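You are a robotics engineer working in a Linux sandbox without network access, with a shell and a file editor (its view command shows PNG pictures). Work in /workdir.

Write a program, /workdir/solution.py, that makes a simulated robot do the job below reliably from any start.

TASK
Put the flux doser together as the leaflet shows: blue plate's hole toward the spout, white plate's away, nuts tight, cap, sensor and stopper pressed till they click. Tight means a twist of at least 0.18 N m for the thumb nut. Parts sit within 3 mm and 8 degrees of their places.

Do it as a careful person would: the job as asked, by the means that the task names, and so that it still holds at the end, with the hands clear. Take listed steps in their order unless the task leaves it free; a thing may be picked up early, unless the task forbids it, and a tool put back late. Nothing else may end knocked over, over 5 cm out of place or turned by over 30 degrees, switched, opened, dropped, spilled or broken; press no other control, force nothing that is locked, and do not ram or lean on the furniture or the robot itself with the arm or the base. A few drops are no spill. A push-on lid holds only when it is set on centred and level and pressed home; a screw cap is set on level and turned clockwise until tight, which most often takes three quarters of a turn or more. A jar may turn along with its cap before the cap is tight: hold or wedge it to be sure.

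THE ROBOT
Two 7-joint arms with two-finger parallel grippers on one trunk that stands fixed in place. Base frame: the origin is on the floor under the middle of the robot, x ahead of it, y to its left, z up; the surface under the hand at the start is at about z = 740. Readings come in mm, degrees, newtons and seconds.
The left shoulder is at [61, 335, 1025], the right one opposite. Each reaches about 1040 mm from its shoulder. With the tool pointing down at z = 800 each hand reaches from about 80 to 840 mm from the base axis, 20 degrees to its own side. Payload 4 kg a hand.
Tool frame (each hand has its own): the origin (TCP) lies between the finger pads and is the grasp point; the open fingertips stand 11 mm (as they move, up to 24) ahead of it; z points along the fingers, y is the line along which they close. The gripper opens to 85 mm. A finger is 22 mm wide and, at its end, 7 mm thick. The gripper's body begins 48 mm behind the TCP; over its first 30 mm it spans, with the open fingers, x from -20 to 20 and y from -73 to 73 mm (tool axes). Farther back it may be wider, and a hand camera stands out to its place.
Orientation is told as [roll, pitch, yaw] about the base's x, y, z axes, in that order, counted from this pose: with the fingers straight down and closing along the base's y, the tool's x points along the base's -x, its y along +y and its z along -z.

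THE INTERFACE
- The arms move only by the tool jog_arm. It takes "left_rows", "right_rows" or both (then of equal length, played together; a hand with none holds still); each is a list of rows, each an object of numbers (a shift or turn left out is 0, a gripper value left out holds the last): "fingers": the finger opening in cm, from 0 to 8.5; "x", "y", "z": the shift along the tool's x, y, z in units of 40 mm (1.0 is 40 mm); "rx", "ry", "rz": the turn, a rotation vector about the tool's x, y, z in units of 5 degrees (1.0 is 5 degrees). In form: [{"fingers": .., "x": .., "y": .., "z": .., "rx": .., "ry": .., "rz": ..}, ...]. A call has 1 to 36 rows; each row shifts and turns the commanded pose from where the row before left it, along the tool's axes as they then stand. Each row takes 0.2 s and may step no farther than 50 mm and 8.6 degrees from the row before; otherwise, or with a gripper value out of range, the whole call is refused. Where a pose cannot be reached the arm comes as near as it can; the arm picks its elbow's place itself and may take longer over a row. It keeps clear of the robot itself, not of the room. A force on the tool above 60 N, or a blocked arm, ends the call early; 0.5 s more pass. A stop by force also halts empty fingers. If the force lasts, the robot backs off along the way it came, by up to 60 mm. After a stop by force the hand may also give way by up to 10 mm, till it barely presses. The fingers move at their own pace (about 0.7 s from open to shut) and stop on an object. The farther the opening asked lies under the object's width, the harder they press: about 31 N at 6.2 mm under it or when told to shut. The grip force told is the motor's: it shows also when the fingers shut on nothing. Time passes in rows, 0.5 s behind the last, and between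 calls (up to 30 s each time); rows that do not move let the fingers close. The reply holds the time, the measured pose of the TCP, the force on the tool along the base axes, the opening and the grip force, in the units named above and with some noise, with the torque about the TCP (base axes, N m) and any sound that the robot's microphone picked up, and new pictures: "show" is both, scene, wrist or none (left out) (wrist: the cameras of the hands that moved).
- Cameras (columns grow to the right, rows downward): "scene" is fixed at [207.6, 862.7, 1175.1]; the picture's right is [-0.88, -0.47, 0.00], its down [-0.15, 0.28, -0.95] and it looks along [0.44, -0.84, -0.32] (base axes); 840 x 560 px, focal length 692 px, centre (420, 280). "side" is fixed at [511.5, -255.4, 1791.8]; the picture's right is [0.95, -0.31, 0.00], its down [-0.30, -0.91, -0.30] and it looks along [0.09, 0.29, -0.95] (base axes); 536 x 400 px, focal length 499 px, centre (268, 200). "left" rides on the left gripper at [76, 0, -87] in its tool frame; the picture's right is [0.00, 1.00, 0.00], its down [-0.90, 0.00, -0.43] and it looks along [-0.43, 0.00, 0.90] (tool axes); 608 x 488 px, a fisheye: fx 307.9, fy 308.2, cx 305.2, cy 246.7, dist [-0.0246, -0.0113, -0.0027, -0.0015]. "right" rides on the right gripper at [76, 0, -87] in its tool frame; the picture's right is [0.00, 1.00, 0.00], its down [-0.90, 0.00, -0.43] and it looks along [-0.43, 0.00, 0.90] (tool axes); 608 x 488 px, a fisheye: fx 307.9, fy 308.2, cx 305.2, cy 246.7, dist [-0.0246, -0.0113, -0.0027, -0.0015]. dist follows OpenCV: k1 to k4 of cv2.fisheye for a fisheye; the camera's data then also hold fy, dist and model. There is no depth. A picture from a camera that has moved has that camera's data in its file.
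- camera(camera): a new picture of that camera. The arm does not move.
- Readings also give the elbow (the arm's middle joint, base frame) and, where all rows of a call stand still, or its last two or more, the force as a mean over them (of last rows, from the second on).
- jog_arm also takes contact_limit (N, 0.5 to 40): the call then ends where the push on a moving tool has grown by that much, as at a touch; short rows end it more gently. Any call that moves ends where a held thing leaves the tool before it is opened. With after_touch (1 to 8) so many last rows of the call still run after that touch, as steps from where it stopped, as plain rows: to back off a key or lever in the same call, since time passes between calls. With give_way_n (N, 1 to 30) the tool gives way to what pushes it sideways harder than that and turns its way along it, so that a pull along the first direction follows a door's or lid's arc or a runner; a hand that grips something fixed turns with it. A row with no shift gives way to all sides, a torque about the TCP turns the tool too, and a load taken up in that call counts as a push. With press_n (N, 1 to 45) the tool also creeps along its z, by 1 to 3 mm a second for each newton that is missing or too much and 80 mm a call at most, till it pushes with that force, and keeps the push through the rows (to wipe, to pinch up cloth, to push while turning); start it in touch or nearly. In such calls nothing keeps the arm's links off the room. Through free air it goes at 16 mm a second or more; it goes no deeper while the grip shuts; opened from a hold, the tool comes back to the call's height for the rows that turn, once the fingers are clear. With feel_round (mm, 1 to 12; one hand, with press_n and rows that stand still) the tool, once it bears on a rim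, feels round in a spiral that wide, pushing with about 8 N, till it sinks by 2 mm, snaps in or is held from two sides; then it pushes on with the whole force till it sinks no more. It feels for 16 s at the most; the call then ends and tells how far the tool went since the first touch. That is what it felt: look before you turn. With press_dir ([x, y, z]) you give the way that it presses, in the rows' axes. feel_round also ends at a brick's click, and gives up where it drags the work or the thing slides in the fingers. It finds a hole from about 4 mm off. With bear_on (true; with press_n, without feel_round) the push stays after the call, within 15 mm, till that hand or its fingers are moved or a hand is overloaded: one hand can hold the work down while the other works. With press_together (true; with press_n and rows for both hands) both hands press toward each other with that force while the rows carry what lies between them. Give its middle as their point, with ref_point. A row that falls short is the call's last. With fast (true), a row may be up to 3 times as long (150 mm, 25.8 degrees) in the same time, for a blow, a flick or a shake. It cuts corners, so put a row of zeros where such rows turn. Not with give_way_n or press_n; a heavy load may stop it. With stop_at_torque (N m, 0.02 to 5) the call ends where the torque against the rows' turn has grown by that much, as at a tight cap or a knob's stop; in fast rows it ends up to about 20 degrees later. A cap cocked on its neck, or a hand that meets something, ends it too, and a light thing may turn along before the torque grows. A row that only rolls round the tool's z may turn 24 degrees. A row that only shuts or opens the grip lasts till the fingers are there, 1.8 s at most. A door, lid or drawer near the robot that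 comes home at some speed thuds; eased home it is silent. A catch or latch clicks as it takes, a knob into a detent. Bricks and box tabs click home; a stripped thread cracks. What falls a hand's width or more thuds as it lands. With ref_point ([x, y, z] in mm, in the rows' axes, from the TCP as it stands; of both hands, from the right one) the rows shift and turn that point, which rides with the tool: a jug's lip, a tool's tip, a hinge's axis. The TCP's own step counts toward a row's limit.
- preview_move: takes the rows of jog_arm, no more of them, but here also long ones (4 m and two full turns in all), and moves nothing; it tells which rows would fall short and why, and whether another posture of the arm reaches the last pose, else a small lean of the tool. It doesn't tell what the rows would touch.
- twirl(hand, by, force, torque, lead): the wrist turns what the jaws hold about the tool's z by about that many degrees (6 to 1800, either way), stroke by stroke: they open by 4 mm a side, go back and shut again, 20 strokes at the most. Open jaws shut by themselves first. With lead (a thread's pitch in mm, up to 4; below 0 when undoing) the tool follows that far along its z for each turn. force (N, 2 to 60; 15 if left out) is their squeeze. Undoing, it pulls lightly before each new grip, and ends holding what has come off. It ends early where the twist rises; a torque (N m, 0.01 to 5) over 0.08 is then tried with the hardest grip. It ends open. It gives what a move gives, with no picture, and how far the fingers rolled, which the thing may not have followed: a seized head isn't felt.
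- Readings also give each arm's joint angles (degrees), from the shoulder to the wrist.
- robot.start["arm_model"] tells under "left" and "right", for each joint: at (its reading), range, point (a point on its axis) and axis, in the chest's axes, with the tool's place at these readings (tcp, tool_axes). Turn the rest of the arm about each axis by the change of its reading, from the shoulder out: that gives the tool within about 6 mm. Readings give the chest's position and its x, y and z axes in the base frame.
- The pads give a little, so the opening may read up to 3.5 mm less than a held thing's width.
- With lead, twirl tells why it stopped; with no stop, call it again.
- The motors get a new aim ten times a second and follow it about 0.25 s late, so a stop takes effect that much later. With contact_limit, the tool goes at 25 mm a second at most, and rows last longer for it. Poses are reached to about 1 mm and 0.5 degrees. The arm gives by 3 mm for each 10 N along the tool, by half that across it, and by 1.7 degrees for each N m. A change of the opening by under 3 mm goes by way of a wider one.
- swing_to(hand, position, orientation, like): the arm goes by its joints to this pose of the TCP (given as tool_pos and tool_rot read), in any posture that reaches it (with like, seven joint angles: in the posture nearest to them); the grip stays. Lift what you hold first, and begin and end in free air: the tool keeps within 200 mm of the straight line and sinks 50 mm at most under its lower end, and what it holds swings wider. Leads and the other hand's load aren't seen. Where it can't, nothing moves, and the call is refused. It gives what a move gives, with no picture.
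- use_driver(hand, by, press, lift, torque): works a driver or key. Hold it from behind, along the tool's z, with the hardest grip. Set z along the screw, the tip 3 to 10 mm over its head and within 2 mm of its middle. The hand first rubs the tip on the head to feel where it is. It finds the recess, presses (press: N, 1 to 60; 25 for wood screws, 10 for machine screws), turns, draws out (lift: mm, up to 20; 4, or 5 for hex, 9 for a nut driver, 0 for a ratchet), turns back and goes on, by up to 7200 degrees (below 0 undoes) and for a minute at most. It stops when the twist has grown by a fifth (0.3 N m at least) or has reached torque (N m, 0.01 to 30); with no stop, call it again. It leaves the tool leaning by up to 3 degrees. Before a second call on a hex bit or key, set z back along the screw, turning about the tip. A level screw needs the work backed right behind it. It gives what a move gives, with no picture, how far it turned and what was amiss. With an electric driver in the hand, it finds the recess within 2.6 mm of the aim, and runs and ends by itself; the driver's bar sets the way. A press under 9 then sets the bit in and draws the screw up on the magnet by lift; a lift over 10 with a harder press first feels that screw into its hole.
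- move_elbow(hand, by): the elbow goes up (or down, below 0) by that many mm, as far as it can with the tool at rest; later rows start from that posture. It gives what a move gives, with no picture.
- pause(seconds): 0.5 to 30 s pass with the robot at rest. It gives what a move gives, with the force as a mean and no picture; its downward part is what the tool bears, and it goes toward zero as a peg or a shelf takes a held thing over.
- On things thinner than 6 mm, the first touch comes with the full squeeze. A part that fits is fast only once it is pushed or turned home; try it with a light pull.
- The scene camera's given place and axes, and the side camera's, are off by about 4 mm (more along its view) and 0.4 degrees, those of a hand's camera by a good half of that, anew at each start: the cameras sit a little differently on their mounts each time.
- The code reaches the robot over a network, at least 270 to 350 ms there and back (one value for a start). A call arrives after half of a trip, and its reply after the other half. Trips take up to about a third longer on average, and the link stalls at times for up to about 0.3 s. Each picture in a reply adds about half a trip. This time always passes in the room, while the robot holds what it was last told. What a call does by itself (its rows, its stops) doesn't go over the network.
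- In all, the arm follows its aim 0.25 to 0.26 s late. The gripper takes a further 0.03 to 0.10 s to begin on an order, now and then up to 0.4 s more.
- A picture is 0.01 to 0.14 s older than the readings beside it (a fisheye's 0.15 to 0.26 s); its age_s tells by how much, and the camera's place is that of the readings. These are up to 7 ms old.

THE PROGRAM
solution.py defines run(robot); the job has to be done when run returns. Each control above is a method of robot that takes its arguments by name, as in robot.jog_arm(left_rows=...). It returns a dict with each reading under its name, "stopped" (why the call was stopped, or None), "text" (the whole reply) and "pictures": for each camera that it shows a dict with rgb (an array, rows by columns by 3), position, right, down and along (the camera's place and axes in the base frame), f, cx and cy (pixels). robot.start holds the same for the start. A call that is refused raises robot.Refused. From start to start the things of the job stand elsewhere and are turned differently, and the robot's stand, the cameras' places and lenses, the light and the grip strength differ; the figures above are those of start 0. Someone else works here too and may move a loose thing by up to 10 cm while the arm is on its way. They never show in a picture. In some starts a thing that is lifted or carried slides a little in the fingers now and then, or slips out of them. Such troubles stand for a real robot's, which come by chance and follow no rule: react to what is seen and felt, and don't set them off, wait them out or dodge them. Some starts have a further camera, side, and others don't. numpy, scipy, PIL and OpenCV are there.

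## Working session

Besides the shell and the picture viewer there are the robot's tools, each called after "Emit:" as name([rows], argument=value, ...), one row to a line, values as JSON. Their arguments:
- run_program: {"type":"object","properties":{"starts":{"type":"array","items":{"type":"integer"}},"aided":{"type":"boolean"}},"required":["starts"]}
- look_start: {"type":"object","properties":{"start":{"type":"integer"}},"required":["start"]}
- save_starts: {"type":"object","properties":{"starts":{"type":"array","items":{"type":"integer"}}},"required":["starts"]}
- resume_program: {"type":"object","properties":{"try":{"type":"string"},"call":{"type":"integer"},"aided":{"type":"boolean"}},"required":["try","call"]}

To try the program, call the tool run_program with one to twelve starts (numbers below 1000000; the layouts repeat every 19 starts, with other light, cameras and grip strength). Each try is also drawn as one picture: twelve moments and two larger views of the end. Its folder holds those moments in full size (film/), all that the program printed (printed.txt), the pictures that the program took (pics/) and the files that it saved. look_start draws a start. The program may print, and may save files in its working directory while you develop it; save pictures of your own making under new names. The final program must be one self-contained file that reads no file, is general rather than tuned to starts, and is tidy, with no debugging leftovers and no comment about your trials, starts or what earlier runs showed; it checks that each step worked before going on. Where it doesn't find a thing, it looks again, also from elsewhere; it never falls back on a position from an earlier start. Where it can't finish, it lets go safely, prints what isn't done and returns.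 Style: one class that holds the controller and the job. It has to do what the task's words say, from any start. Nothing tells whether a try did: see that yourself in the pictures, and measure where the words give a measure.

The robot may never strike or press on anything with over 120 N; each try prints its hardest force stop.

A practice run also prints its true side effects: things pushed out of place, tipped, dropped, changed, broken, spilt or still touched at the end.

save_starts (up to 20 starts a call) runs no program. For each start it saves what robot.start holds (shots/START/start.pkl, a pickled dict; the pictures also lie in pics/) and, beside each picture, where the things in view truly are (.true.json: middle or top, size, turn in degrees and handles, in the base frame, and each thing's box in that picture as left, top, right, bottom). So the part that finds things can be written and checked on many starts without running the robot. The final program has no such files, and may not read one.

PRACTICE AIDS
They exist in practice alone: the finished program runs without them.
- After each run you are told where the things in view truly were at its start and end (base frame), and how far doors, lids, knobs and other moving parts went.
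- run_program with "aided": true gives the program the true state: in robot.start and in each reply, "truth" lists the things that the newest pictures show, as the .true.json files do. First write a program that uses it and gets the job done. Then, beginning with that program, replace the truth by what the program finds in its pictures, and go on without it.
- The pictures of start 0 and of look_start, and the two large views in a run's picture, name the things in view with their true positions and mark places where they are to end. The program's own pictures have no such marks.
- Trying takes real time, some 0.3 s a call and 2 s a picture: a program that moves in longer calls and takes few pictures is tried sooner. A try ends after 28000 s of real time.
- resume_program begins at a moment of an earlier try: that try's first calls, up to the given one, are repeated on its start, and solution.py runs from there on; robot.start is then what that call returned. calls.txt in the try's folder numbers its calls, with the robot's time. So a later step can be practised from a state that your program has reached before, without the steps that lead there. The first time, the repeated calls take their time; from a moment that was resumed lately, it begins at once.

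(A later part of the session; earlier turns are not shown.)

```bash
cd /workdir && cat src/e_move.py src/f_plan.py
```

```text
    # ---- Moving ----

    def read(self, reply):
        self.heard += reply['text']
        for hand in SIDES:
            if f'{hand}_tool_pos' in reply:
                tool = pose_of(reply[f'{hand}_tool_pos'])
                tool[:3, :3] = Rotation.from_euler('xyz', reply[f'{hand}_tool_rot'], degrees=True).as_matrix()
                self.tool[hand] = tool @ DOWN
                self.opening[hand] = reply[f'{hand}_width']
                self.joints[hand] = reply[f'{hand}_joint angles']
                self.force[hand] = np.array(reply[f'{hand}_contact_force'], float)
        return reply

    def look(self, hand):
        picture = self.read(self.robot.camera(camera=hand))['pictures'][hand]
        return self.view_of(hand, picture, self.tool[hand], self.opening[hand])

    def reset_goal(self, hand):
        """Takes the tool's measured pose for its commanded one, which the robot doesn't tell."""
        self.goal[hand], self.doubt[hand] = self.tool[hand], 1

    def update_goal(self, hand, rows):
        """Carries the commanded pose along the rows; a tool in free air shows where it is, but for backlash."""
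        for row in rows:
            values = np.array([row.get(key, 0) for key in ROW_KEYS])
            self.goal[hand] = self.goal[hand] @ pose_of(40 * values[:3], 5 * values[3:])
        if length(self.force[hand]) < 2.5:
            self.goal[hand] = blend(self.goal[hand], self.tool[hand], self.doubt[hand])
            self.doubt[hand] = max(0.3, self.doubt[hand] / 2)

    def jog(self, hand, rows, **options):
        """Plays any number of rows; returns why they were stopped, or None."""
        for first in range(0, len(rows), 36):
            batch = [{key: float(value) for key, value in row.items()} for row in rows[first:first + 36]]
            stopped = self.read(self.robot.jog_arm(**{f'{hand}_rows': batch}, **options))['stopped']
            if stopped or 'press_n' in options:
                self.reset_goal(hand)
            else:
                self.update_goal(hand, batch)
            self.check_hold()
            if stopped:
                return stopped
        return None

    def check_hold(self):
        if self.held and self.opening[self.held.hand] < self.held.width - 4:
            lost, self.held = self.held, None
            self.trail.append(self.tool[lost.hand])
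            raise RuntimeError(f'the {lost.name} slipped out of the fingers')

    def follow(self, hand, poses, step=45, opening=None, **options):
        """Sets the fingers if told to, then leads the tool through these poses, easing it in and out."""
        stations = [self.goal[hand]]
        for pose in poses:
            here = stations[-1]
            count = int(max(length(pose[:3, 3] - here[:3, 3]) / step, length(turn_of(inverse(here) @ pose)) / 8)) + 1
            stations += [blend(here, pose, (i + 1) / count) for i in range(count)]
        if not options:
            stations.insert(1, blend(*stations[:2], 0.3))
            stations.insert(-1, blend(*stations[-2:], 0.75))
        rows = [] if opening is None else [{'fingers': min(opening, 85) / 10}]
        for before, after in zip(stations, stations[1:]):
            change = inverse(before) @ after
            rows.append(dict(zip(ROW_KEYS, [*change[:3, 3] / 40, *turn_of(change) / 5])))
        return self.jog(hand, rows, **options)

    def go_to_level(self, hand, level, **options):
        """Moves the tool straight up or down."""
        tool = self.tool[hand]
        return self.follow(hand, [self.within_reach(hand, raised(tool, level - tool[2, 3]))], **options)

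    @staticmethod
    def wrist_offset(hand, tool):
        """From the shoulder to the wrist."""
        return tool[:3, 3] - WRIST * tool[:3, 2] - np.multiply(SHOULDER, (1, SIDES[hand], 1))

    def within_reach(self, hand, tool):
        """The pose, drawn level toward the shoulder as far as it is out of reach."""
        offset = self.wrist_offset(hand, tool)
        spare = np.sqrt(max(REACH ** 2 - offset[2] ** 2, 0)) / length(offset[:2]) - 1
        return pose_of((*(offset[:2] * min(spare, 0)), 0)) @ tool

    def attitude(self, hand, tool):
        """The tool's lean (a rotation vector), its yaw, and the wrist's twist from one end of its range."""
        axis = np.cross((0, 0, -1), tool[:3, 2])
        lean = axis / (length(axis) + 1e-12) * np.degrees(np.arctan2(length(axis), -tool[2, 2]))
        yaw = heading((pose_of(turn=-lean) @ tool)[:3, 1]) - 90
        return lean, yaw, SIDES[hand] * (yaw - heading(self.wrist_offset(hand, tool))) % 360

    @staticmethod
    def flying_level(tool, hang, points):
        """The height at which a tool in this place and attitude clears the points, and so does its wrist."""
        def top(centre, radius):
            return points[length(points[:, :2] - centre[:2]) < radius, 2].max(initial=TABLE + 58)

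        wrist = [top(tool[:3, 3] - back * tool[:3, 2], 75) + back * tool[2, 2] + 55 for back in (180, 280)]
        return max(top(tool[:3, 3], 125) + hang + 9, *wrist)

    def travel(self, hand, target, opening=None):
        """Goes to a pose over the top of everything in the way, turning the way that the wrist allows."""
        start, target = self.tool[hand], self.within_reach(hand, target)
        (lean, yaw, twist), (new_lean, _, new_twist) = self.attitude(hand, start), self.attitude(hand, target)
        twist += 360 * round((180 - self.joints[hand][6] - twist) / 360)
        if abs(wrap(new_twist - twist)) < 25 and -15 < twist + wrap(new_twist - twist) < 375:
            new_twist = twist + wrap(new_twist - twist)
        turn = (SIDES[hand] * (new_twist - twist)
                + wrap(heading(self.wrist_offset(hand, target)) - heading(self.wrist_offset(hand, start))))
        distance = length(target[:2, 3] - start[:2, 3])
        shares = np.linspace(0, 1, int(max(distance / 35, np.hypot(turn, length(new_lean - lean)) / 7.5)) + 2)
        path = [pose_of(start[:3, 3] + share * (target[:3, 3] - start[:3, 3]), lean + share * (new_lean - lean))
                @ spin(yaw + share * turn) @ DOWN for share in shares]
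        points = self.obstacles()
        hang = max(25, length(self.held.pose[:3, 3]) + 4 if self.held else 0)
        needed = np.array([self.flying_level(pose, hang, points) for pose in path])
        needed[0], needed[-1] = max(needed[0], start[2, 3]), max(needed[-1], target[2, 3])
        needed = np.minimum(np.maximum.accumulate(needed), np.maximum.accumulate(needed[::-1])[::-1])
        needed = (needed[None] - 28 * np.abs(np.arange(len(path))[:, None] - np.arange(len(path)))).max(1)
        path = [self.within_reach(hand, raised(pose, z - pose[2, 3])) for pose, z in zip(path, needed)]
        if distance < 12 and abs(turn) < 12:
            path = []
        if abs(self.opening[hand] - (opening or 0)) < 3:
            opening = None
        if self.follow(hand, path + [target], opening=opening) or length(self.tool[hand][:3, 3] - target[:3, 3]) > 15:
            raise RuntimeError(f'the {hand} hand was held up on its way')

    def swing_home(self, hand):
        side = SIDES[hand]
        self.read(self.robot.swing_to(hand=hand, position=[HOME[0], side * HOME[1], HOME[2]],
                                      orientation=[0, 0, side * 45], like=HOME_JOINTS))
        self.reset_goal(hand)

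    def park(self, hand):
        """Takes a hand out of the other's way and gives its arm the usual posture."""
        home = pose_of(np.multiply(HOME, (1, SIDES[hand], 1)), (0, 0, SIDES[hand] * 45)) @ DOWN
        if length(self.tool[hand][:3, 3] - home[:3, 3]) > 20:
            self.travel(hand, home)
        if np.abs(np.subtract(self.joints[hand], HOME_JOINTS)).max() > 30:
            self.swing_home(hand)

    def use(self, hand):
        """Makes room for this hand."""
        for other in SIDES:
            if other != hand or abs(self.joints[hand][2]) > 65:
                self.park(other)

    # ---- Planning grasps ----

    def assembly(self):
        """The drive with all that sits on it, as solids in the drive's frame."""
        return [(form, x + seat[0], y + seat[1], half_x, half_y, low + seat[2], high + seat[2])
                for name in ['drive'] + self.built for seat in [PARTS[name].seat]
                for form, x, y, half_x, half_y, low, high in PARTS[name].solids]

    def known_points(self, but=None):
        """Points all over the drive and the loose parts."""
        things = [(PARTS[name].solids, pose) for name, pose in self.loose.items() if name != but]
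        things += [] if self.drive is None else [(self.assembly(), self.drive)]
        return np.vstack([np.zeros((0, 3))] + [carry(pose, self.surface(solids, 6)) for solids, pose in things])

    def clearance(self, tool, opening, points):
        """How near the gripper comes to those of the points that stand above its fingertips."""
        floor = (tool @ pose_of((0, 0, self.fingertip(opening))))[2, 3] - 11 * abs(tool[2, 0])
        floor = TABLE if abs(tool[2, 0]) > 0.55 else floor
        near = length(points[:, :2] - (tool[:2, 3] - 150 * tool[:2, 2])) < 190 + 60 * abs(tool[2, 0])
        local = carry(inverse(tool), points[(points[:, 2] > floor) & near])
        nearest = 30.0
        for form, x, y, half_x, half_y, low, high in self.gripper(opening) + CAMERA:
            outside = np.abs(local - (x, y, (low + high) / 2))
            if form == 'rod':
                outside[:, 0], outside[:, 1] = length(outside[:, :2]), 0
            outside -= (half_x, half_y, (high - low) / 2)
            nearest = (length(np.maximum(outside, 0)) + np.minimum(outside.max(1), 0)).min(initial=nearest)
        return nearest

    def body_height(self, tool):
        """How high the gripper's body and its camera stay over the table."""
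        corners = [(x + side * half_x, 0, high) for _, x, _, half_x, _, _, high in self.gripper(85) + CAMERA
                   for side in (-1, 1) if high < -20]
        return carry(tool, corners)[:, 2].min() - TABLE

    def stance_cost(self, hand, tool, opening, points, headroom):
        """How awkward a tool pose is; infinite if it is out of reach or the gripper doesn't fit there."""
        offset = self.wrist_offset(hand, tool)
        stretch, steep = length(offset + (0, 0, headroom)), abs(tool[2, 0]) > 0.55
        backward = -tool[:2, 2] @ offset[:2] / length(offset[:2])
        if stretch > REACH or length(offset[:2]) < (330 if steep else 230) or backward > 0.6:
            return np.inf
        room = min(self.clearance(tool, opening, points), self.body_height(tool) - 3)
        if room < 1:
            return np.inf
        twist = abs(self.attitude(hand, tool)[2] - 180)
        return (max(0, stretch - 690) / 6 + twist / 100 + max(0, twist - (115 if steep else 150)) / 3
                + 20 * max(0, backward) + 2 * max(0, 10 - room)
                + max(0, 10 - self.clearance(tool, opening, self.clutter)))

    def grips(self, name):
        """The ways to hold an upright part: the grip, the part's width there, and a cost."""
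        found = []
        for x, y, yaw, width, tips in PARTS[name].holds:
            aside = 8 * (width == RING)
            for lean in LEANS:
                edge = pose_of((x, y, tips + (11 - aside) * np.sin(np.radians(lean))), (0, 0, yaw)) @ DOWN
                grip = edge @ pose_of(turn=(0, lean, 0)) @ pose_of((aside, 0, -self.fingertip(width)))
                found.append((grip, width, lean + np.hypot(x, y) / 10 + aside))
        return found

    def turning_grips(self, name, tilt, new_tilt):
        """Like grips, for a tumbled part that is to rest at a new tilt: the tool leans one way, then the other."""
        _, width, low, high, floor = TUMBLES[name]
        rests = self.rest_of(name, tilt), self.rest_of(name, new_tilt)
        tips = np.mgrid[-12:13, 0:1, -8:17].reshape(3, -1).T
        corners = tips[:, None] + [(-11, 0, 0), (11, 0, 0)]
        found = []
        for yaw, lean in np.mgrid[0:360:180, -180:180:5].reshape(2, -1).T:
            frame = (pose_of((0, 0, (low + high) / 2), (0, 0, PARTS[name].holds[0][2] + yaw))
                     @ DOWN @ pose_of(turn=(0, lean, 0)))
            leans = np.array([heading([-tool[2, 2], tool[2, 0]]) for tool in (rest @ frame for rest in rests)])
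            if leans.min() < -45 or leans.max() > 68:
                continue
            waist = carry(inverse(frame), np.outer(np.arange(low, high), (0, 0, 1))) - tips[:, None]
            covered = ((np.abs(waist[..., 0]) < 10) & (waist[..., 2] < -0.5) & (waist[..., 2] > -28)).sum(1)
            taking, leaving = (carry(rest @ frame, corners)[..., 2].min(1) - TABLE - 2 for rest in rests)
            costs = 2 * np.maximum(0, 16 - covered) + 2 * np.maximum(0, -leaving) + np.abs(tips[:, 0]) / 5
            costs[(covered < 4) | (taking < 0) | (leaving < -6) | (carry(frame, corners)[..., 2].min(1) < floor)] = np.inf
            if costs.min() < np.inf:
                grip = frame @ pose_of(tips[costs.argmin()] - (0, 0, self.fingertip(width)))
                found.append((grip, width, costs.min() + (leans - 8) @ (leans - 8) / 200))
        return found

    @staticmethod
    def variants(name, pose):
        """All poses in which a part looks as it does in this one, and is gripped alike."""
        period = 360 if abs(pose[2, 2]) < 0.9 else PARTS[name].symmetry or 15
        return [pose @ spin(yaw) for yaw in range(0, 360, period)]

    def best_stance(self, hand, grip, opening, poses, points, headroom):
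        return min(((self.stance_cost(hand, pose @ grip, opening, points, headroom), pose) for pose in poses),
                   key=lambda option: option[0])

    def seat_of(self, name):
        return self.drive @ pose_of(PARTS[name].seat)

    def nearer_hand(self, place):
        return min(SIDES, key=lambda hand: length(self.wrist_offset(hand, pose_of(place[:3, 3]) @ DOWN)))

    def obstacles(self, but=None):
        return np.vstack([self.known_points(but), self.leaflet])

    def plan(self, name, pose):
        """The best grasp with which one hand can take a part from this pose to its seat, or None."""
        part, points = PARTS[name], self.obstacles(name)
        best = Grasp(np.inf, *[None] * 6)
        for grip, width, cost in sorted(self.grips(name), key=lambda option: option[2]) if tilt_of(pose) < 5 else ():
            upright = -grip[2, 2] > np.cos(np.radians(1 if part.fastening == 'screw' else 10))
            for hand in SIDES if upright and cost < best.cost and width != RING else ():
                picking, start = self.best_stance(hand, grip, width + 18, self.variants(name, pose), points, 15)
                if cost + picking < best.cost:
                    placing, seat = self.best_stance(hand, grip, width + 10, self.variants(name, self.seat_of(name)),
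                                                     points, part.entry + 10)
                    if cost + picking + placing < best.cost:
                        best = Grasp(cost + picking + placing, hand, grip, width, start, inverse(self.drive) @ seat, None)
        return best if best.hand else None

    def pick_options(self, name, pose, grips):
        """The grasps that are possible with these grips, the best first."""
        points, options = self.obstacles(name), []
        for grip, width, cost in grips:
            for hand in SIDES:
                picking, start = self.best_stance(hand, grip, width + 18, self.variants(name, pose), points, 15)
                if picking < np.inf:
                    options.append(Grasp(cost + picking, hand, grip, width, start, None, None))
        return sorted(options, key=lambda option: option.cost)

    def free_place(self, name, grasp, tilt=0):
        """A pose on a bare spot of the table where a part in this grasp can be put, to be taken on from there."""
        points, rest = self.obstacles(name), self.rest_of(name, tilt)
        spots = np.mgrid[380:740:15, -300:301:15].reshape(2, -1).T
        radius = length(carry(rest, self.surface(PARTS[name].solids, 10))[:, :2]).max()
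        room = cKDTree(np.vstack([points, self.clutter])[:, :2]).query(spots)[0] - radius
        stretches = [length(spots - np.multiply(SHOULDER[:2], (1, SIDES[hand])))
                     for hand in (grasp.hand, self.nearer_hand(self.seat_of(name)))]
        usable = (room > 15) & (np.max(stretches, 0) < 690)
        cost = length(spots - grasp.pose[:2, 3]) + 8 * np.maximum(0, (75 if tilt else 55) - room)
        onward = self.turning_grips(name, tilt, 0) if tilt else None
        for spot in spots[usable][np.argsort(cost[usable])][:90:3]:
            poses = [pose_of((*spot, 0), (0, 0, yaw)) @ rest for yaw in range(0, 360, 15)]
            costs = np.array([self.stance_cost(grasp.hand, pose @ grasp.grip, grasp.width + 18, points, 60)
                              + abs(wrap(heading(pose[:, 1]) - heading(grasp.pose[:, 1]))) / 30 for pose in poses])
            if tilt:
                costs += [min([option.cost for option in self.pick_options(name, pose, onward)], default=np.inf)
                          if cost < 25 else np.inf for pose, cost in zip(poses, costs)]
            best = poses[costs.argmin()]
            if costs.min() < 90 if tilt else costs.min() < 25 and self.plan(name, best):
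                return best
        return None

    def plan_relay(self, name, pose):
        """A grasp that takes a part to a better spot or brings it nearer to upright, or None."""
        tilt = round(tilt_of(pose))
        for new_tilt in (0,) if tilt < 5 else (0, tilt) if tilt < 135 else (90, 180):
            grips = self.grips(name) if tilt < 5 else self.turning_grips(name, tilt, new_tilt)
            for grasp in self.pick_options(name, pose, grips)[:4]:
                place = self.free_place(name, grasp, new_tilt)
                if place is not None:
                    return grasp._replace(place=place)
        return None
```

```bash
cd /workdir && cat src/g_job.py dev.py x1.py build.py off.py lg.py t2.py t8.py
```

```text
    # ---- The job ----

    def sweep(self, hand):
        """Pictures of this hand's half of the table."""
        self.use(hand)
        views, side = [], SIDES[hand]
        for x, y, z, lean in SURVEY:
            self.travel(hand, pose_of((x, side * y, z), (0, 0, side * 35)) @ pose_of(turn=(0, -lean, 0)) @ DOWN, 85)
            views.append(self.look(hand))
        self.grey[hand] = np.median([self.table_colour(view) for view in views], 0)
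        return views

    def calibrate(self, hand, views):
        """Finds how the hand's camera sits on its mount, by looking at the drive from four sides."""
        self.use(hand)
        views = [view for view in views if view.hand == hand and length(view.camera[:2, 3] - self.drive[:2, 3]) < 260]
        outward = heading(self.wrist_offset(hand, self.drive @ DOWN))
        for twist, offset in ((40, 0), (125, 30), (215, 60), (305, 0)):
            turned = pose_of(self.drive[:3, 3], (0, 0, outward + SIDES[hand] * twist))
            self.travel(hand, turned @ pose_of((offset, 0, 215)) @ DOWN)
            views.append(self.look(hand))
        self.drive, _ = self.fit(PARTS['drive'].solids, views, self.drive, (5, 5, 0, 0, 0, 3), (8, 6, 4, 2.5, 1.5),
                                 calibrate=True)

    def survey(self):
        for hand in SIDES:
            self.swing_home(hand)
        views = self.sweep('left') + self.sweep('right')
        charts = self.locate(list(PARTS), views, *TABLE_GRID)
        self.drive = self.loose.pop('drive')
        self.map_clutter(charts[10], *TABLE_GRID)
        for hand in ('right', 'left'):
            self.calibrate(hand, views)

    def search(self, name):
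        """Looks for a part around where it was last seen, from two sides, then all over the table."""
        centre = self.last_seen.get(name, self.drive)
        hand = min(SIDES, key=lambda side: length(self.wrist_offset(side, pose_of(centre[:3, 3]) @ DOWN)))
        self.use(hand)
        outward = heading(self.wrist_offset(hand, pose_of(centre[:3, 3]) @ DOWN))
        xs, ys = (np.arange(middle - 190, middle + 190, CELL) for middle in centre[:2, 3])
        views = []
        for twist in (90, 270):
            self.travel(hand, pose_of((*centre[:2, 3], TABLE + 225), (0, 0, outward + SIDES[hand] * twist)) @ DOWN, 85)
            views.append(self.look(hand))
            self.locate([name], views, xs, ys)
            if name in self.loose:
                return
        self.locate([name], views + self.sweep('left') + self.sweep('right'), *TABLE_GRID)
        if name not in self.loose:
            raise RuntimeError(f'the {name} is nowhere to be seen')

    def pick(self, name, grasp):
        """Takes a close look at a part and grips it."""
        hand = grasp.hand
        self.use(hand)
        self.travel(hand, raised(grasp.pose @ grasp.grip, 65), grasp.width + 18)
        pose, score = self.examine(name, [self.look(hand)], grasp.pose)
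        self.last_seen[name] = self.loose.pop(name)
        if score < LIKELY:
            raise RuntimeError(f'the {name} is not where it was')
        if abs(turn_of(inverse(grasp.pose) @ pose)[2]) > 20 or length(pose[:3, 3] - grasp.pose[:3, 3]) > 12:
            self.loose[name] = pose
            raise RuntimeError(f'the {name} lies differently than it seemed')
        tool = pose @ grasp.grip
        self.follow(hand, [self.within_reach(hand, raised(tool, 45)), tool], 10, contact_limit=5)
        if self.tool[hand][2, 3] > tool[2, 3] + 3:
            tips = [(0, side * (self.opening[hand] / 2 + 12), 10) for side in (-1, 1)]
            self.clutter = np.vstack([self.clutter, carry(tool, tips)])
            raise RuntimeError(f'something is in the way at the {name}')
        self.jog(hand, [{'fingers': 0}])
        if abs(self.opening[hand] - grasp.width) > 4:
            raise RuntimeError(f'the fingers missed the {name}')
        held = inverse(self.tool[hand]) @ pose
        held[1, 3] = inverse(grasp.grip)[1, 3]
        self.held = Held(name, hand, held, self.opening[hand], grasp.target)

    def measure_held(self, view):
        """Finds how the held part sits between the fingers; it may have slid or tipped there."""
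        part, pose = PARTS[self.held.name], view.tool @ self.held.pose
        turn = 3 if part.symmetry else 0
        best = self.fit(part.solids, [view], pose, (2, 0.5, 0.3, 0, 0, turn), (4, 2.5, 1.5), view.tool)
        if best[1] < 0.62:
            pads = view.tool @ pose_of((0, 0, self.fingertip(self.held.width) - 4))
            guesses = [pads @ pose_of((x, 0, z), (0, tip, 0)) @ inverse(pads) @ pose for x, z, tip in
                       ((0, 0, 0), (0, 4, 0), (0, 8, 0), (4, 2, 0), (-4, 2, 0), (0, 2, 10), (0, 2, -10))]
            pose, share = max((self.fit(part.solids, [view], guess, (3, 0.5, 3, 0.3, 5, turn), (8, 4, 2.5, 1.5), view.tool)
                               for guess in guesses), key=lambda result: result[1])
            if share > best[1] + 0.18:
                best = pose, share
        self.held = self.held._replace(pose=inverse(view.tool) @ best[0])

    def let_go(self, hand, level):
        """Opens the fingers a little and draws the hand up."""
        opening = self.opening[hand] + 10
        self.held = None
        self.go_to_level(hand, max(level, self.tool[hand][2, 3] + 25), step=30, opening=opening)

    def set_down(self, place):
        """Stands the held part on the table."""
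        name, hand = self.held.name, self.held.hand
        self.travel(hand, raised(place @ inverse(self.held.pose), 30))
        self.measure_held(self.look(hand))
        tool = place @ inverse(self.held.pose)
        self.follow(hand, [raised(tool, 15), raised(tool, -6)], 4, contact_limit=3)
        self.loose[name] = raised(place, 0)
        self.let_go(hand, self.tool[hand][2, 3] + 65)

    def fetch(self, name):
        """Takes a part in a hand that can mount it, by way of a nearer spot if need be."""
        if name not in self.loose:
            self.search(name)
        grasp = self.plan(name, self.loose[name])
        if grasp is None:
            relay = self.plan_relay(name, self.loose[name])
            if relay is None:
                raise RuntimeError(f'the {name} is out of reach')
            self.pick(name, relay)
            self.set_down(relay.target)
            grasp = self.plan(name, self.loose[name])
        self.pick(name, grasp)

    def aim(self):
        """Brings the held part over its seat; returns the tool's pose for the part to be home."""
        name, hand = self.held.name, self.held.hand
        seat = inverse(self.drive) @ self.held.target
        self.travel(hand, raised(self.held.target @ inverse(self.held.pose), PARTS[name].entry + 16))
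        view = self.look(hand)
        self.measure_held(view)
        screen = PARTS[name].solids, view.tool @ self.held.pose
        drive, share = self.fit(self.assembly(), [view], self.drive, (1, 1, 0, 0, 0, 0.3), (3, 2, 1.5), screens=[screen])
        if share < 0.4:
            drive = self.drive
        return drive @ seat @ inverse(self.held.pose)

    def lower(self, home, stop):
        """Lowers the held part, feeling it past every rim that it catches on, till it is within stop of home."""
        hand, entry = self.held.hand, PARTS[self.held.name].entry
        approach = [self.within_reach(hand, raised(home, entry + 6)), raised(home, entry + 2)]
        for _ in range(4):
            before = self.tool[hand][2, 3]
            bottom = pose_of((*self.tool[hand][:2, 3], home[2, 3] - 4)) @ pose_of(turn=turn_of(home))
            self.follow(hand, approach + [raised(home, -4)] if approach else [bottom], 5, contact_limit=7)
            if self.tool[hand][2, 3] - home[2, 3] > stop:
                self.jog(hand, [{}] * 3, press_n=10, feel_round=3)
            if self.tool[hand][2, 3] - home[2, 3] <= stop:
                return
            if not approach and self.tool[hand][2, 3] > before - 2:
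                break
            approach = []
        raise RuntimeError(f'the {self.held.name} does not go in')

    def press_till_click(self, home):
        hand = self.held.hand
        for force in (16, 24, 32):
            if re.search('heard:.*(snap|click)', self.heard):
                break
            self.jog(hand, [{}] * 5, press_n=force)
        if not re.search('heard:.*(snap|click)', self.heard):
            raise RuntimeError(f'the {self.held.name} did not click')

    def nut_stance(self, name, hand, height):
        """The tool's pose for turning a nut that stands this high over its seat."""
        grip = self.grips(name)[0][0]
        position = carry(self.seat_of(name), grip[:3, 3] + (0, 0, height))
        return pose_of(position, (0, 0, self.attitude(hand, self.tool[hand])[1])) @ DOWN

    def run_down(self, name, hand, depth):
        """Runs a nut down its stud in long strokes of the wrist, till it is about to touch the holder."""
        step = 23.5
        to_go = int(depth / THREAD_PITCH * 360 / step)
        while to_go > 0:
            height = to_go * step / 360 * THREAD_PITCH
            self.follow(hand, [self.nut_stance(name, hand, height)], opening=35)
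            self.jog(hand, [{'rz': -step / 5}] * int((160 + SIDES[hand] * self.joints[hand][6]) / step))
            count = min(to_go, int((160 - SIDES[hand] * self.joints[hand][6]) / step))
            if self.jog(hand, [{'fingers': 2.3}] + [{'rz': step / 5}] * count, stop_at_torque=0.12) or not count:
                return
            to_go -= count

    def turn_nut(self, name, by):
        """Turns a nut on its stud by so many degrees, or till it is tight; returns how far it went."""
        hand = self.builder(name)
        self.use(hand)
        if length(self.tool[hand][:2, 3] - self.seat_of(name)[:2, 3]) > 3:
            outward = heading(self.wrist_offset(hand, self.seat_of(name) @ DOWN))
            above = pose_of(carry(self.seat_of(name), (0, 0, 65)), (0, 0, outward + 180)) @ DOWN
            self.travel(hand, above, 38)
        self.follow(hand, [self.nut_stance(name, hand, 1)], 10, opening=38, contact_limit=6)
        rolled = 0
        for _ in range(4):
            text = self.read(self.robot.twirl(hand=hand, by=by, torque=TIGHT,
                                              lead=THREAD_PITCH * np.sign(by)))['text']
            rolled += abs(float(re.search(r'rolled: (-?[\d.]+)', text).group(1)))
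            slipped = re.search(r'at about ([\d.]+) N', text)
            if by < 0 or 'torque asked for' in text or slipped and float(slipped.group(1)) > 0.22:
                self.let_go(hand, TABLE + 225)
                return rolled
        raise RuntimeError(f'the {name} does not get tight')

    def holder_tilt(self, hand):
        """By how many degrees the holder's end under the first nut lies lower than the other."""
        seat = self.seat_of('holder')
        nuts = [(NUT.solids, self.seat_of(name)) for name in NUTS]
        view = self.look(hand)
        pose, _ = max((self.fit(PARTS['holder'].solids, [view], seat @ pose_of((0, 0, abs(tilt) / 2), (0, tilt, 0)),
                                (1, 1, 1, 0.3, 2, 0.5), (4, 2.5, 1.5), screens=nuts) for tilt in (-3, 0, 3)),
                      key=lambda result: result[1])
        return turn_of(inverse(seat) @ pose)[1]

    def tighten_nuts(self):
        """Tightens the nuts in turn; the holder rocks on the barrel, so neither may run ahead."""
        order = NUTS[::-1]
        for _ in range(3):
            for turn, name in enumerate(order * 2):
                if self.turn_nut(name, 900) < 45 and turn:
                    break
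            tilt = self.holder_tilt(self.builder(name))
            if abs(tilt) < 1.5:
                return
            order = NUTS[::-1] if tilt > 0 else NUTS
            self.turn_nut(order[1], -(12 * np.radians(abs(tilt)) + 0.6) / THREAD_PITCH * 360)
        raise RuntimeError('the holder does not come level')

    def is_seated(self, name, hand):
        """Whether a picture shows the part on its seat."""
        part = PARTS[name]
        _, share = self.fit(part.solids, [self.look(hand)], self.seat_of(name), (1, 1, 0.5, 0, 0, 2), (3, 2, 1.5))
        return share > 0.2

    def mount_held(self):
        """Puts the held part on its seat and makes it fast."""
        name, hand = self.held.name, self.held.hand
        fastening = PARTS[name].fastening
        home = self.aim()
        self.heard = ''
        self.lower(home, {'rest': 3, 'click': 5, 'screw': 9}[fastening])
        if fastening == 'click':
            self.press_till_click(home)
        if fastening == 'screw':
            self.held = None
            self.run_down(name, hand, FREE_THREAD)
        self.let_go(hand, TABLE + 210)
        self.last_seen[name] = self.seat_of(name)
        if not self.is_seated(name, hand):
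            raise RuntimeError(f'the {name} does not show on its seat')
        self.built.append(name)

    def back_off(self):
        """After a trouble, frees the hands and lifts them clear."""
        for hand in SIDES:
            tool = self.tool[hand]
            if tool[2, 3] < TABLE + 210:
                holding = self.held and self.held.hand == hand
                near_drive = length(tool[:2, 3] - self.drive[:2, 3]) < 90
                level = TABLE + 215 if near_drive else max(tool[2, 3], TABLE + 95)
                self.go_to_level(hand, level, step=15, opening=None if holding else self.opening[hand] + 6)

    def install(self, name):
        """Mounts one part, trying again after troubles; returns whether it is in place."""
        for attempt in range(8):
            try:
                if attempt:
                    self.back_off()
                if not self.held:
                    self.fetch(name)
                self.mount_held()
                return True
            except (RuntimeError, self.robot.Refused) as trouble:
                print(f'Trouble: {trouble}.')
        return False


# ======== development harness ========
import pickle, os, time as _time, traceback, sys
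np.set_printoptions(suppress=True, precision=2, linewidth=200)
LOG = open('log.txt', 'w')
def log(*a): _print(*a, file=LOG, flush=True)
_print = print
def print(*a, **k):
    if 'file' not in k: log('!!', *a)
    _print(*a, **k)
def p6(T): return np.r_[T[:3, 3], turn_of(T)]
def t6(T): return np.r_[T[:3, 3], Rotation.from_matrix((T @ DOWN)[:3, :3]).as_euler('xyz', degrees=True)]
class Spy:
    def __init__(s, robot, n=0): s.r = robot; s.start = robot.start; s.Refused = robot.Refused; s.n = n; s.last = None; s.told = 0
    def __getattr__(s, k):
        f = getattr(s.r, k)
        def g(**a):
            r = f(**a); s.n += 1; s.last = r
            h = a.get('hand') or a.get('camera') or ('left' if 'left_rows' in a else 'right')
            b = {x: (len(v) if x.endswith('rows') else v) for x, v in a.items() if x not in ('hand', 'like', 'position', 'orientation')}
            known = [l for l in r.get('text', '').split('\n') if l.strip() and not l.startswith(('left_', 'right_', 'time', 'chest', 'left joints', 'right joints', 'truth', 'stops so'))]
            txt = ' | '.join(known)
            if 'the force on the tool changed by as much' in txt and not s.told: s.told = 1
            elif 'the force on the tool changed by as much' in txt: txt = txt.split('stopped in')[0] + 'TOUCH ' + txt.split('stopped in row ')[1][:2]
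            if h + '_tool_pos' in r and k != 'camera':
                F = np.array(r[h + '_contact_force'])
                log('#%d' % s.n, int(r['time']), k[:3], h[0], *['%s=%s' % (x[-4:], v) for x, v in b.items()], *r[h + '_tool_pos'], '/', *r[h + '_tool_rot'], *(['F', *F, 'T', *r[h + '_wrist_torque']] if length(F) > 2.5 else []), 'w%s' % r[h + '_width'], txt[:500])
            elif k != 'camera': log('#%d' % s.n, k, h, txt)
            return r
        return g
class Dev(Assembler):
    nv = 0
    def look(s, hand):
        v = Assembler.look(s, hand); s.nv += 1
        pickle.dump((tuple(v), s.mount, s.grey, s.drive, s.built, s.held and tuple(s.held), s.loose), open('v%03d.pkl' % s.robot.n, 'wb'))
        s.truth = s.robot.last.get('truth') or []
        if s.truth: pickle.dump(s.truth, open('t%03d.pkl' % s.robot.n, 'wb'))
        return v
    def true_of(s, name, pose):
        key = {'blue plate': 'outlet', 'white plate': 'inlet', 'wheel': 'pocket', 'first nut': 'nut', 'second nut': 'nut'}.get(name, name)
        mid = carry(pose, (0, 15.5 * (name == 'holder'), height_of(name) / 2 + .5))
        c = [t for t in getattr(s, 'truth', []) if key in t['name']]
        if not c: return 'no truth'
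        t = min(c, key=lambda t: length(t['centre'] - mid))
        return 'TRUE %s off %s tilt %s' % (name, np.round(t['centre'] - mid, 1), t.get('tilt'))
    def measure_held(s, view):
        p = s.held.pose; Assembler.measure_held(s, view)
        log('   before', s.true_of(s.held.name, view.tool @ p), '| after', s.true_of(s.held.name, view.tool @ s.held.pose)[-32:], 'own tilt %.1f' % length(turn_of(view.tool @ s.held.pose @ spin(-heading((view.tool @ s.held.pose)[:3, 0])))))
    def is_seated(s, name, hand):
        r = Assembler.is_seated(s, name, hand); log('   seated', r, s.true_of(name, s.seat_of(name))); return r
    def holder_tilt(s, hand):
        r = Assembler.holder_tilt(s, hand); log('   holder tilt', r, *[s.true_of(n, s.seat_of(n)) for n in ('holder',) + NUTS]); return r
    def fit(s, solids, views, pose, *a, **k):
        r = Assembler.fit(s, solids, views, pose, *a, **k)
        if len(views) == 1 or k.get('calibrate'):
            ax = k.get('axes'); d = inverse(pose) @ r[0]
            if ax is not None: R = inverse(ax)[:3, :3] @ pose[:3, :3]; d6 = np.r_[R @ d[:3, 3], R @ turn_of(d)]
            else: d6 = p6(d)
            log('   fit@%d' % s.robot.n, len(solids), 'held' if ax is not None else '', d6, round(r[1], 2), p6(s.mount[views[0].hand]) if k.get('calibrate') else '')
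        return r
    def pick(s, name, g):
        log('== pick', name, round(g.cost, 1), g.hand, t6(g.grip), 'at', g.pose[:3, 3], 'to', g.target[:3, 3]); return Assembler.pick(s, name, g)
    def aim(s):
        home = Assembler.aim(s); log('   home', t6(home), 'held', t6(inverse(s.held.pose))); return home
    def checkpoint(s, tag):
        pickle.dump({k: v for k, v in s.__dict__.items() if k not in ('robot', 'held', 'heard')}, open('state_%d.pkl' % s.robot.n, 'wb')); log('CHECKPOINT', tag, s.robot.n)
def make(robot, resume=None):
    A = Dev(Spy(robot, int(resume.split('_')[-1][:-4]) if resume else 0))
    if resume:
        A.__dict__.update(pickle.load(open(resume, 'rb'))); A.read(robot.start)
    return A
def run(robot):
    A = make(robot); t0 = _time.time()
    try:
        A.survey(); A.checkpoint('survey')
        for name in list(PARTS)[1:]:
            if not A.install(name): print('FAILED', name); break
            if name == NUTS[1]: A.tighten_nuts()
            A.checkpoint('%s real %d' % (name, _time.time() - t0))
        for h in SIDES: A.park(h)
    except Exception: traceback.print_exc(file=sys.stdout)
import sys,glob
src=''.join(open(f).read() for f in sorted(glob.glob('/workdir/src/[a-y]*.py')))
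if len(sys.argv)>1: src+=open('/workdir/dev.py').read()+open(sys.argv[1]).read()
else: src+=open('/workdir/src/z_run.py').read()
compile(src,'solution.py','exec'); open('/workdir/solution.py','w').write(src); print(len(src.splitlines()),'lines')
from tools import *
import time
def build(parts='abcdefg'):
    return ''.join(open(f).read() for f in sorted(glob.glob('/workdir/src/*.py')) if f.split('/')[-1][0] in parts)
exec(build())
R0=np.diag([-1.,1,-1])
def toolpose(p,r):
    T=np.eye(4);T[:3,:3]=Rotation.from_euler('xyz',r,degrees=True).as_matrix()@R0;T[:3,3]=p;return T
class Stub:
    def __init__(s,n=0): s.start=load(n%19)
NAMES={'doser drive':'drive','outlet plate':'blue plate','pocket wheel':'wheel','wheel housing':'housing','inlet plate':'white plate','stirrer':'stirrer','shaft cap':'cap','barrel':'barrel','bottle holder':'holder','thumb nut':'first nut','dust stopper':'stopper','level sensor':'sensor'}
def tpose(t):
    T=pose_of((*t['centre'][:2],740),(0,0,t['yaw']))
    return T@pose_of((0,-15.5,0)) if t['name']=='bottle holder' else T
def setup(n):
    A=Assembler(Stub(n)); shots,T=data(n)
    V=[(tag,A.view_of(h,pic,toolpose(p,r),85)) for tag,h,pic,p,r in shots]
    for h in SIDES: A.grey[h]=np.median([A.table_colour(v) for t,v in V if v.hand==h],0)
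    P={}
    for t in T:
        if t['name'] in NAMES:
            l=P.setdefault(NAMES[t['name']],[])
            if all(length(q[:2,3]-tpose(t)[:2,3])>5 for q in l): l.append(tpose(t))
    return A,V,P
def overlay(A,v,solids,pose,zoom=4,size=None,g=.7,step=None):
    eye=A.eye(v)[:3,3]
    L,D=A.outline(solids,carry(inverse(pose),eye),step or 2.*length(eye-pose[:3,3])/308); P=carry(pose,L); k=A.in_sight(v,P); px=A.project(v,P)
    c=(px.min(0)+px.max(0))/2
    size=size or 400
    if zoom is None: zoom=size/((px.max(0)-px.min(0)).max()+20)
    M=np.array([[zoom,0,size/2-zoom*c[0]],[0,zoom,size/2-zoom*c[1]]])
    im=gam(cv2.warpAffine(v.image,M,(size,size),flags=cv2.INTER_CUBIC),g).copy()
    for p,kk in zip(px,k):
        q=(M@np.r_[p,1]); cv2.circle(im,(int(q[0]*16+8),int(q[1]*16+8)),12,(255,0,255) if kk else (0,255,255),-1,cv2.LINE_AA,4)
    return im
def calibrated(n):
    A,V,P=setup(n)
    for h in ('left','right'):
        vs=[v for t,v in V if v.hand==h and (t=='drive' or length(v.camera[:2,3]-P['drive'][0][:2,3])<260)]
        if vs: A.fit(PARTS['drive'].solids,vs,P['drive'][0],(5,5,.5,0,0,3),(8,6,4,2.5,1.5),calibrate=True)
    return A,V,P
def vload(run,n):
    d=glob.glob(f'/workdir/runs/{run:03d}_*')[0] if isinstance(run,int) else run
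    v,mount,grey,drive,built,held,loose=pickle.load(open(f'{d}/v{n:03d}.pkl','rb'))
    A=Assembler(Stub(0));A.mount,A.grey,A.drive,A.built,A.held,A.loose=mount,grey,drive,built,(Held(*held) if held and len(held)>2 else held and Held(held[0],v[0],held[1],v[5],None)),loose
    return A,View(*v)
import sys,re,glob
d=glob.glob('/workdir/runs/%03d_start%s'%(int(sys.argv[1]),sys.argv[2]))[0]
a,b=(int(sys.argv[3]),int(sys.argv[4])) if len(sys.argv)>4 else (0,9999)
n=0;nf=0
for l in open(d+'/log.txt'):
    m=re.match(r'#(\d+)|   fit@(\d+)',l)
    if m: n=int(m.group(1) or m.group(2))
    if l.startswith('   fit'):
        nf+=1
        if nf>2: continue
    else: nf=0
    if a<=n<=b: print(re.sub(r'\s+',' ',l.rstrip()).replace('; the commanded pose is now the measured one','').replace('the left tool went since the first touch','went').replace('the right tool went since the first touch','went')[:220])
from off import *
import sys
xs=np.arange(260,1020,2.);ys=np.arange(-600,640,2.)
for n in map(int,sys.argv[1:]):
    A,V,P=calibrated(n); t0=time.time()
    vs=[v for t,v in V]
    ex=A.examine; log={}
    def examine(k,v,p):
        r=ex(k,v,p); log.setdefault(k,[]).append(r[1]); return r
    A.examine=examine
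    charts=A.locate(list(PARTS),vs,xs,ys)
    P['second nut']=P['first nut']
    out=[]
    for k in PARTS:
        ok=k in A.loose and any(length(A.loose[k][:2,3]-t[:2,3])<3 and (not PARTS[k].symmetry or abs(wrap(turn_of(inverse(t)@A.loose[k])[2],PARTS[k].symmetry))<3) for t in P[k])
        l=sorted(log[k])[::-1]
        if not ok or l[0]<.55: out.append('%s %s%s'%(k[:4],'' if ok else 'MISS ',[int(x*100) for x in l[:2]]))
    A.drive=A.loose.pop('drive'); A.map_clutter(charts[10],xs,ys); t1=time.time()
    pl=[]
    for k in A.loose:
        g=A.plan(k); pl.append('%s:%s'%(k[:3],'%s%d'%(g.hand[0],g.cost) if g else '--')); A.built.append(k)
    lf=[t for t in data(n)[1] if t['name']=='flux doser leaflet'][0]
    L=A.leaflet[A.leaflet[:,2]<741]
    print(n,' '.join(out),'|',' '.join(pl),'| leaf',lf['centre'][0]-96,lf['centre'][1],(L.mean(0)[:2].round(),np.ptp(L[:,1]).round()) if len(L) else None,int(t1-t0),int(time.time()-t1),flush=True)
    pickle.dump({k:v for k,v in A.__dict__.items() if k not in('robot','examine')},open(f'/tmp/state{n}.pkl','wb'))
from off import *
for run,n in ((10,51),(10,65),(10,79),(10,92),(10,105),(10,119),(10,133),(11,148),(11,162),(11,183),(11,201),(11,213)):
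    A,v=vload(run,n); A.mount=vload(11,157)[0].mount; h=A.held; P=PARTS[h.name]; t=3 if P.symmetry else 0
    a=A.fit(P.solids,[v],v.tool@h.pose,(2,.5,.3,0,0,t),(4,2.5,1.5),v.tool); b=A.fit(P.solids,[v],a[0],(3,.5,3,.3,5,t),(8,4,2.5,1.5),v.tool)
    f=lambda r:(np.r_[(inverse(v.tool)@r[0])[:3,3]-h.pose[:3,3],turn_of(inverse(v.tool)@r[0]@inverse(h.pose))],round(r[1],2))
    print(h.name,*f(a),*f(b))
for n in range(19,38):
    A=Assembler(Stub(n)); S=pickle.load(open(f'/tmp/state{n}.pkl','rb')); A.__dict__.update({k:S[k] for k in('drive','loose','clutter','leaflet','mount','grey')})
    _,V,_=setup(n); A.map_clutter(A.chart([v for t,v in V],10,*TABLE_GRID),*TABLE_GRID)
    out=[];t0=time.time()
    for k in list(PARTS)[1:]:
        g=A.plan(k,A.loose[k])
        if g is None:
            r=A.plan_relay(k,A.loose[k])
            out.append('%s:%s'%(k[:4],'RELAY %s%d w%d lean%d %s'%(r.hand[0],r.cost,r.width,np.degrees(np.arccos(-r.grip[2,2]))+.5,r.target[:2,3].astype(int)) if r else 'NONE'))
        elif g.cost>20: out.append('%s:%s%d'%(k[:4],g.hand[0],g.cost))
        A.built.append(k);del A.loose[k]
    print(n,', '.join(out),int(time.time()-t0))
```

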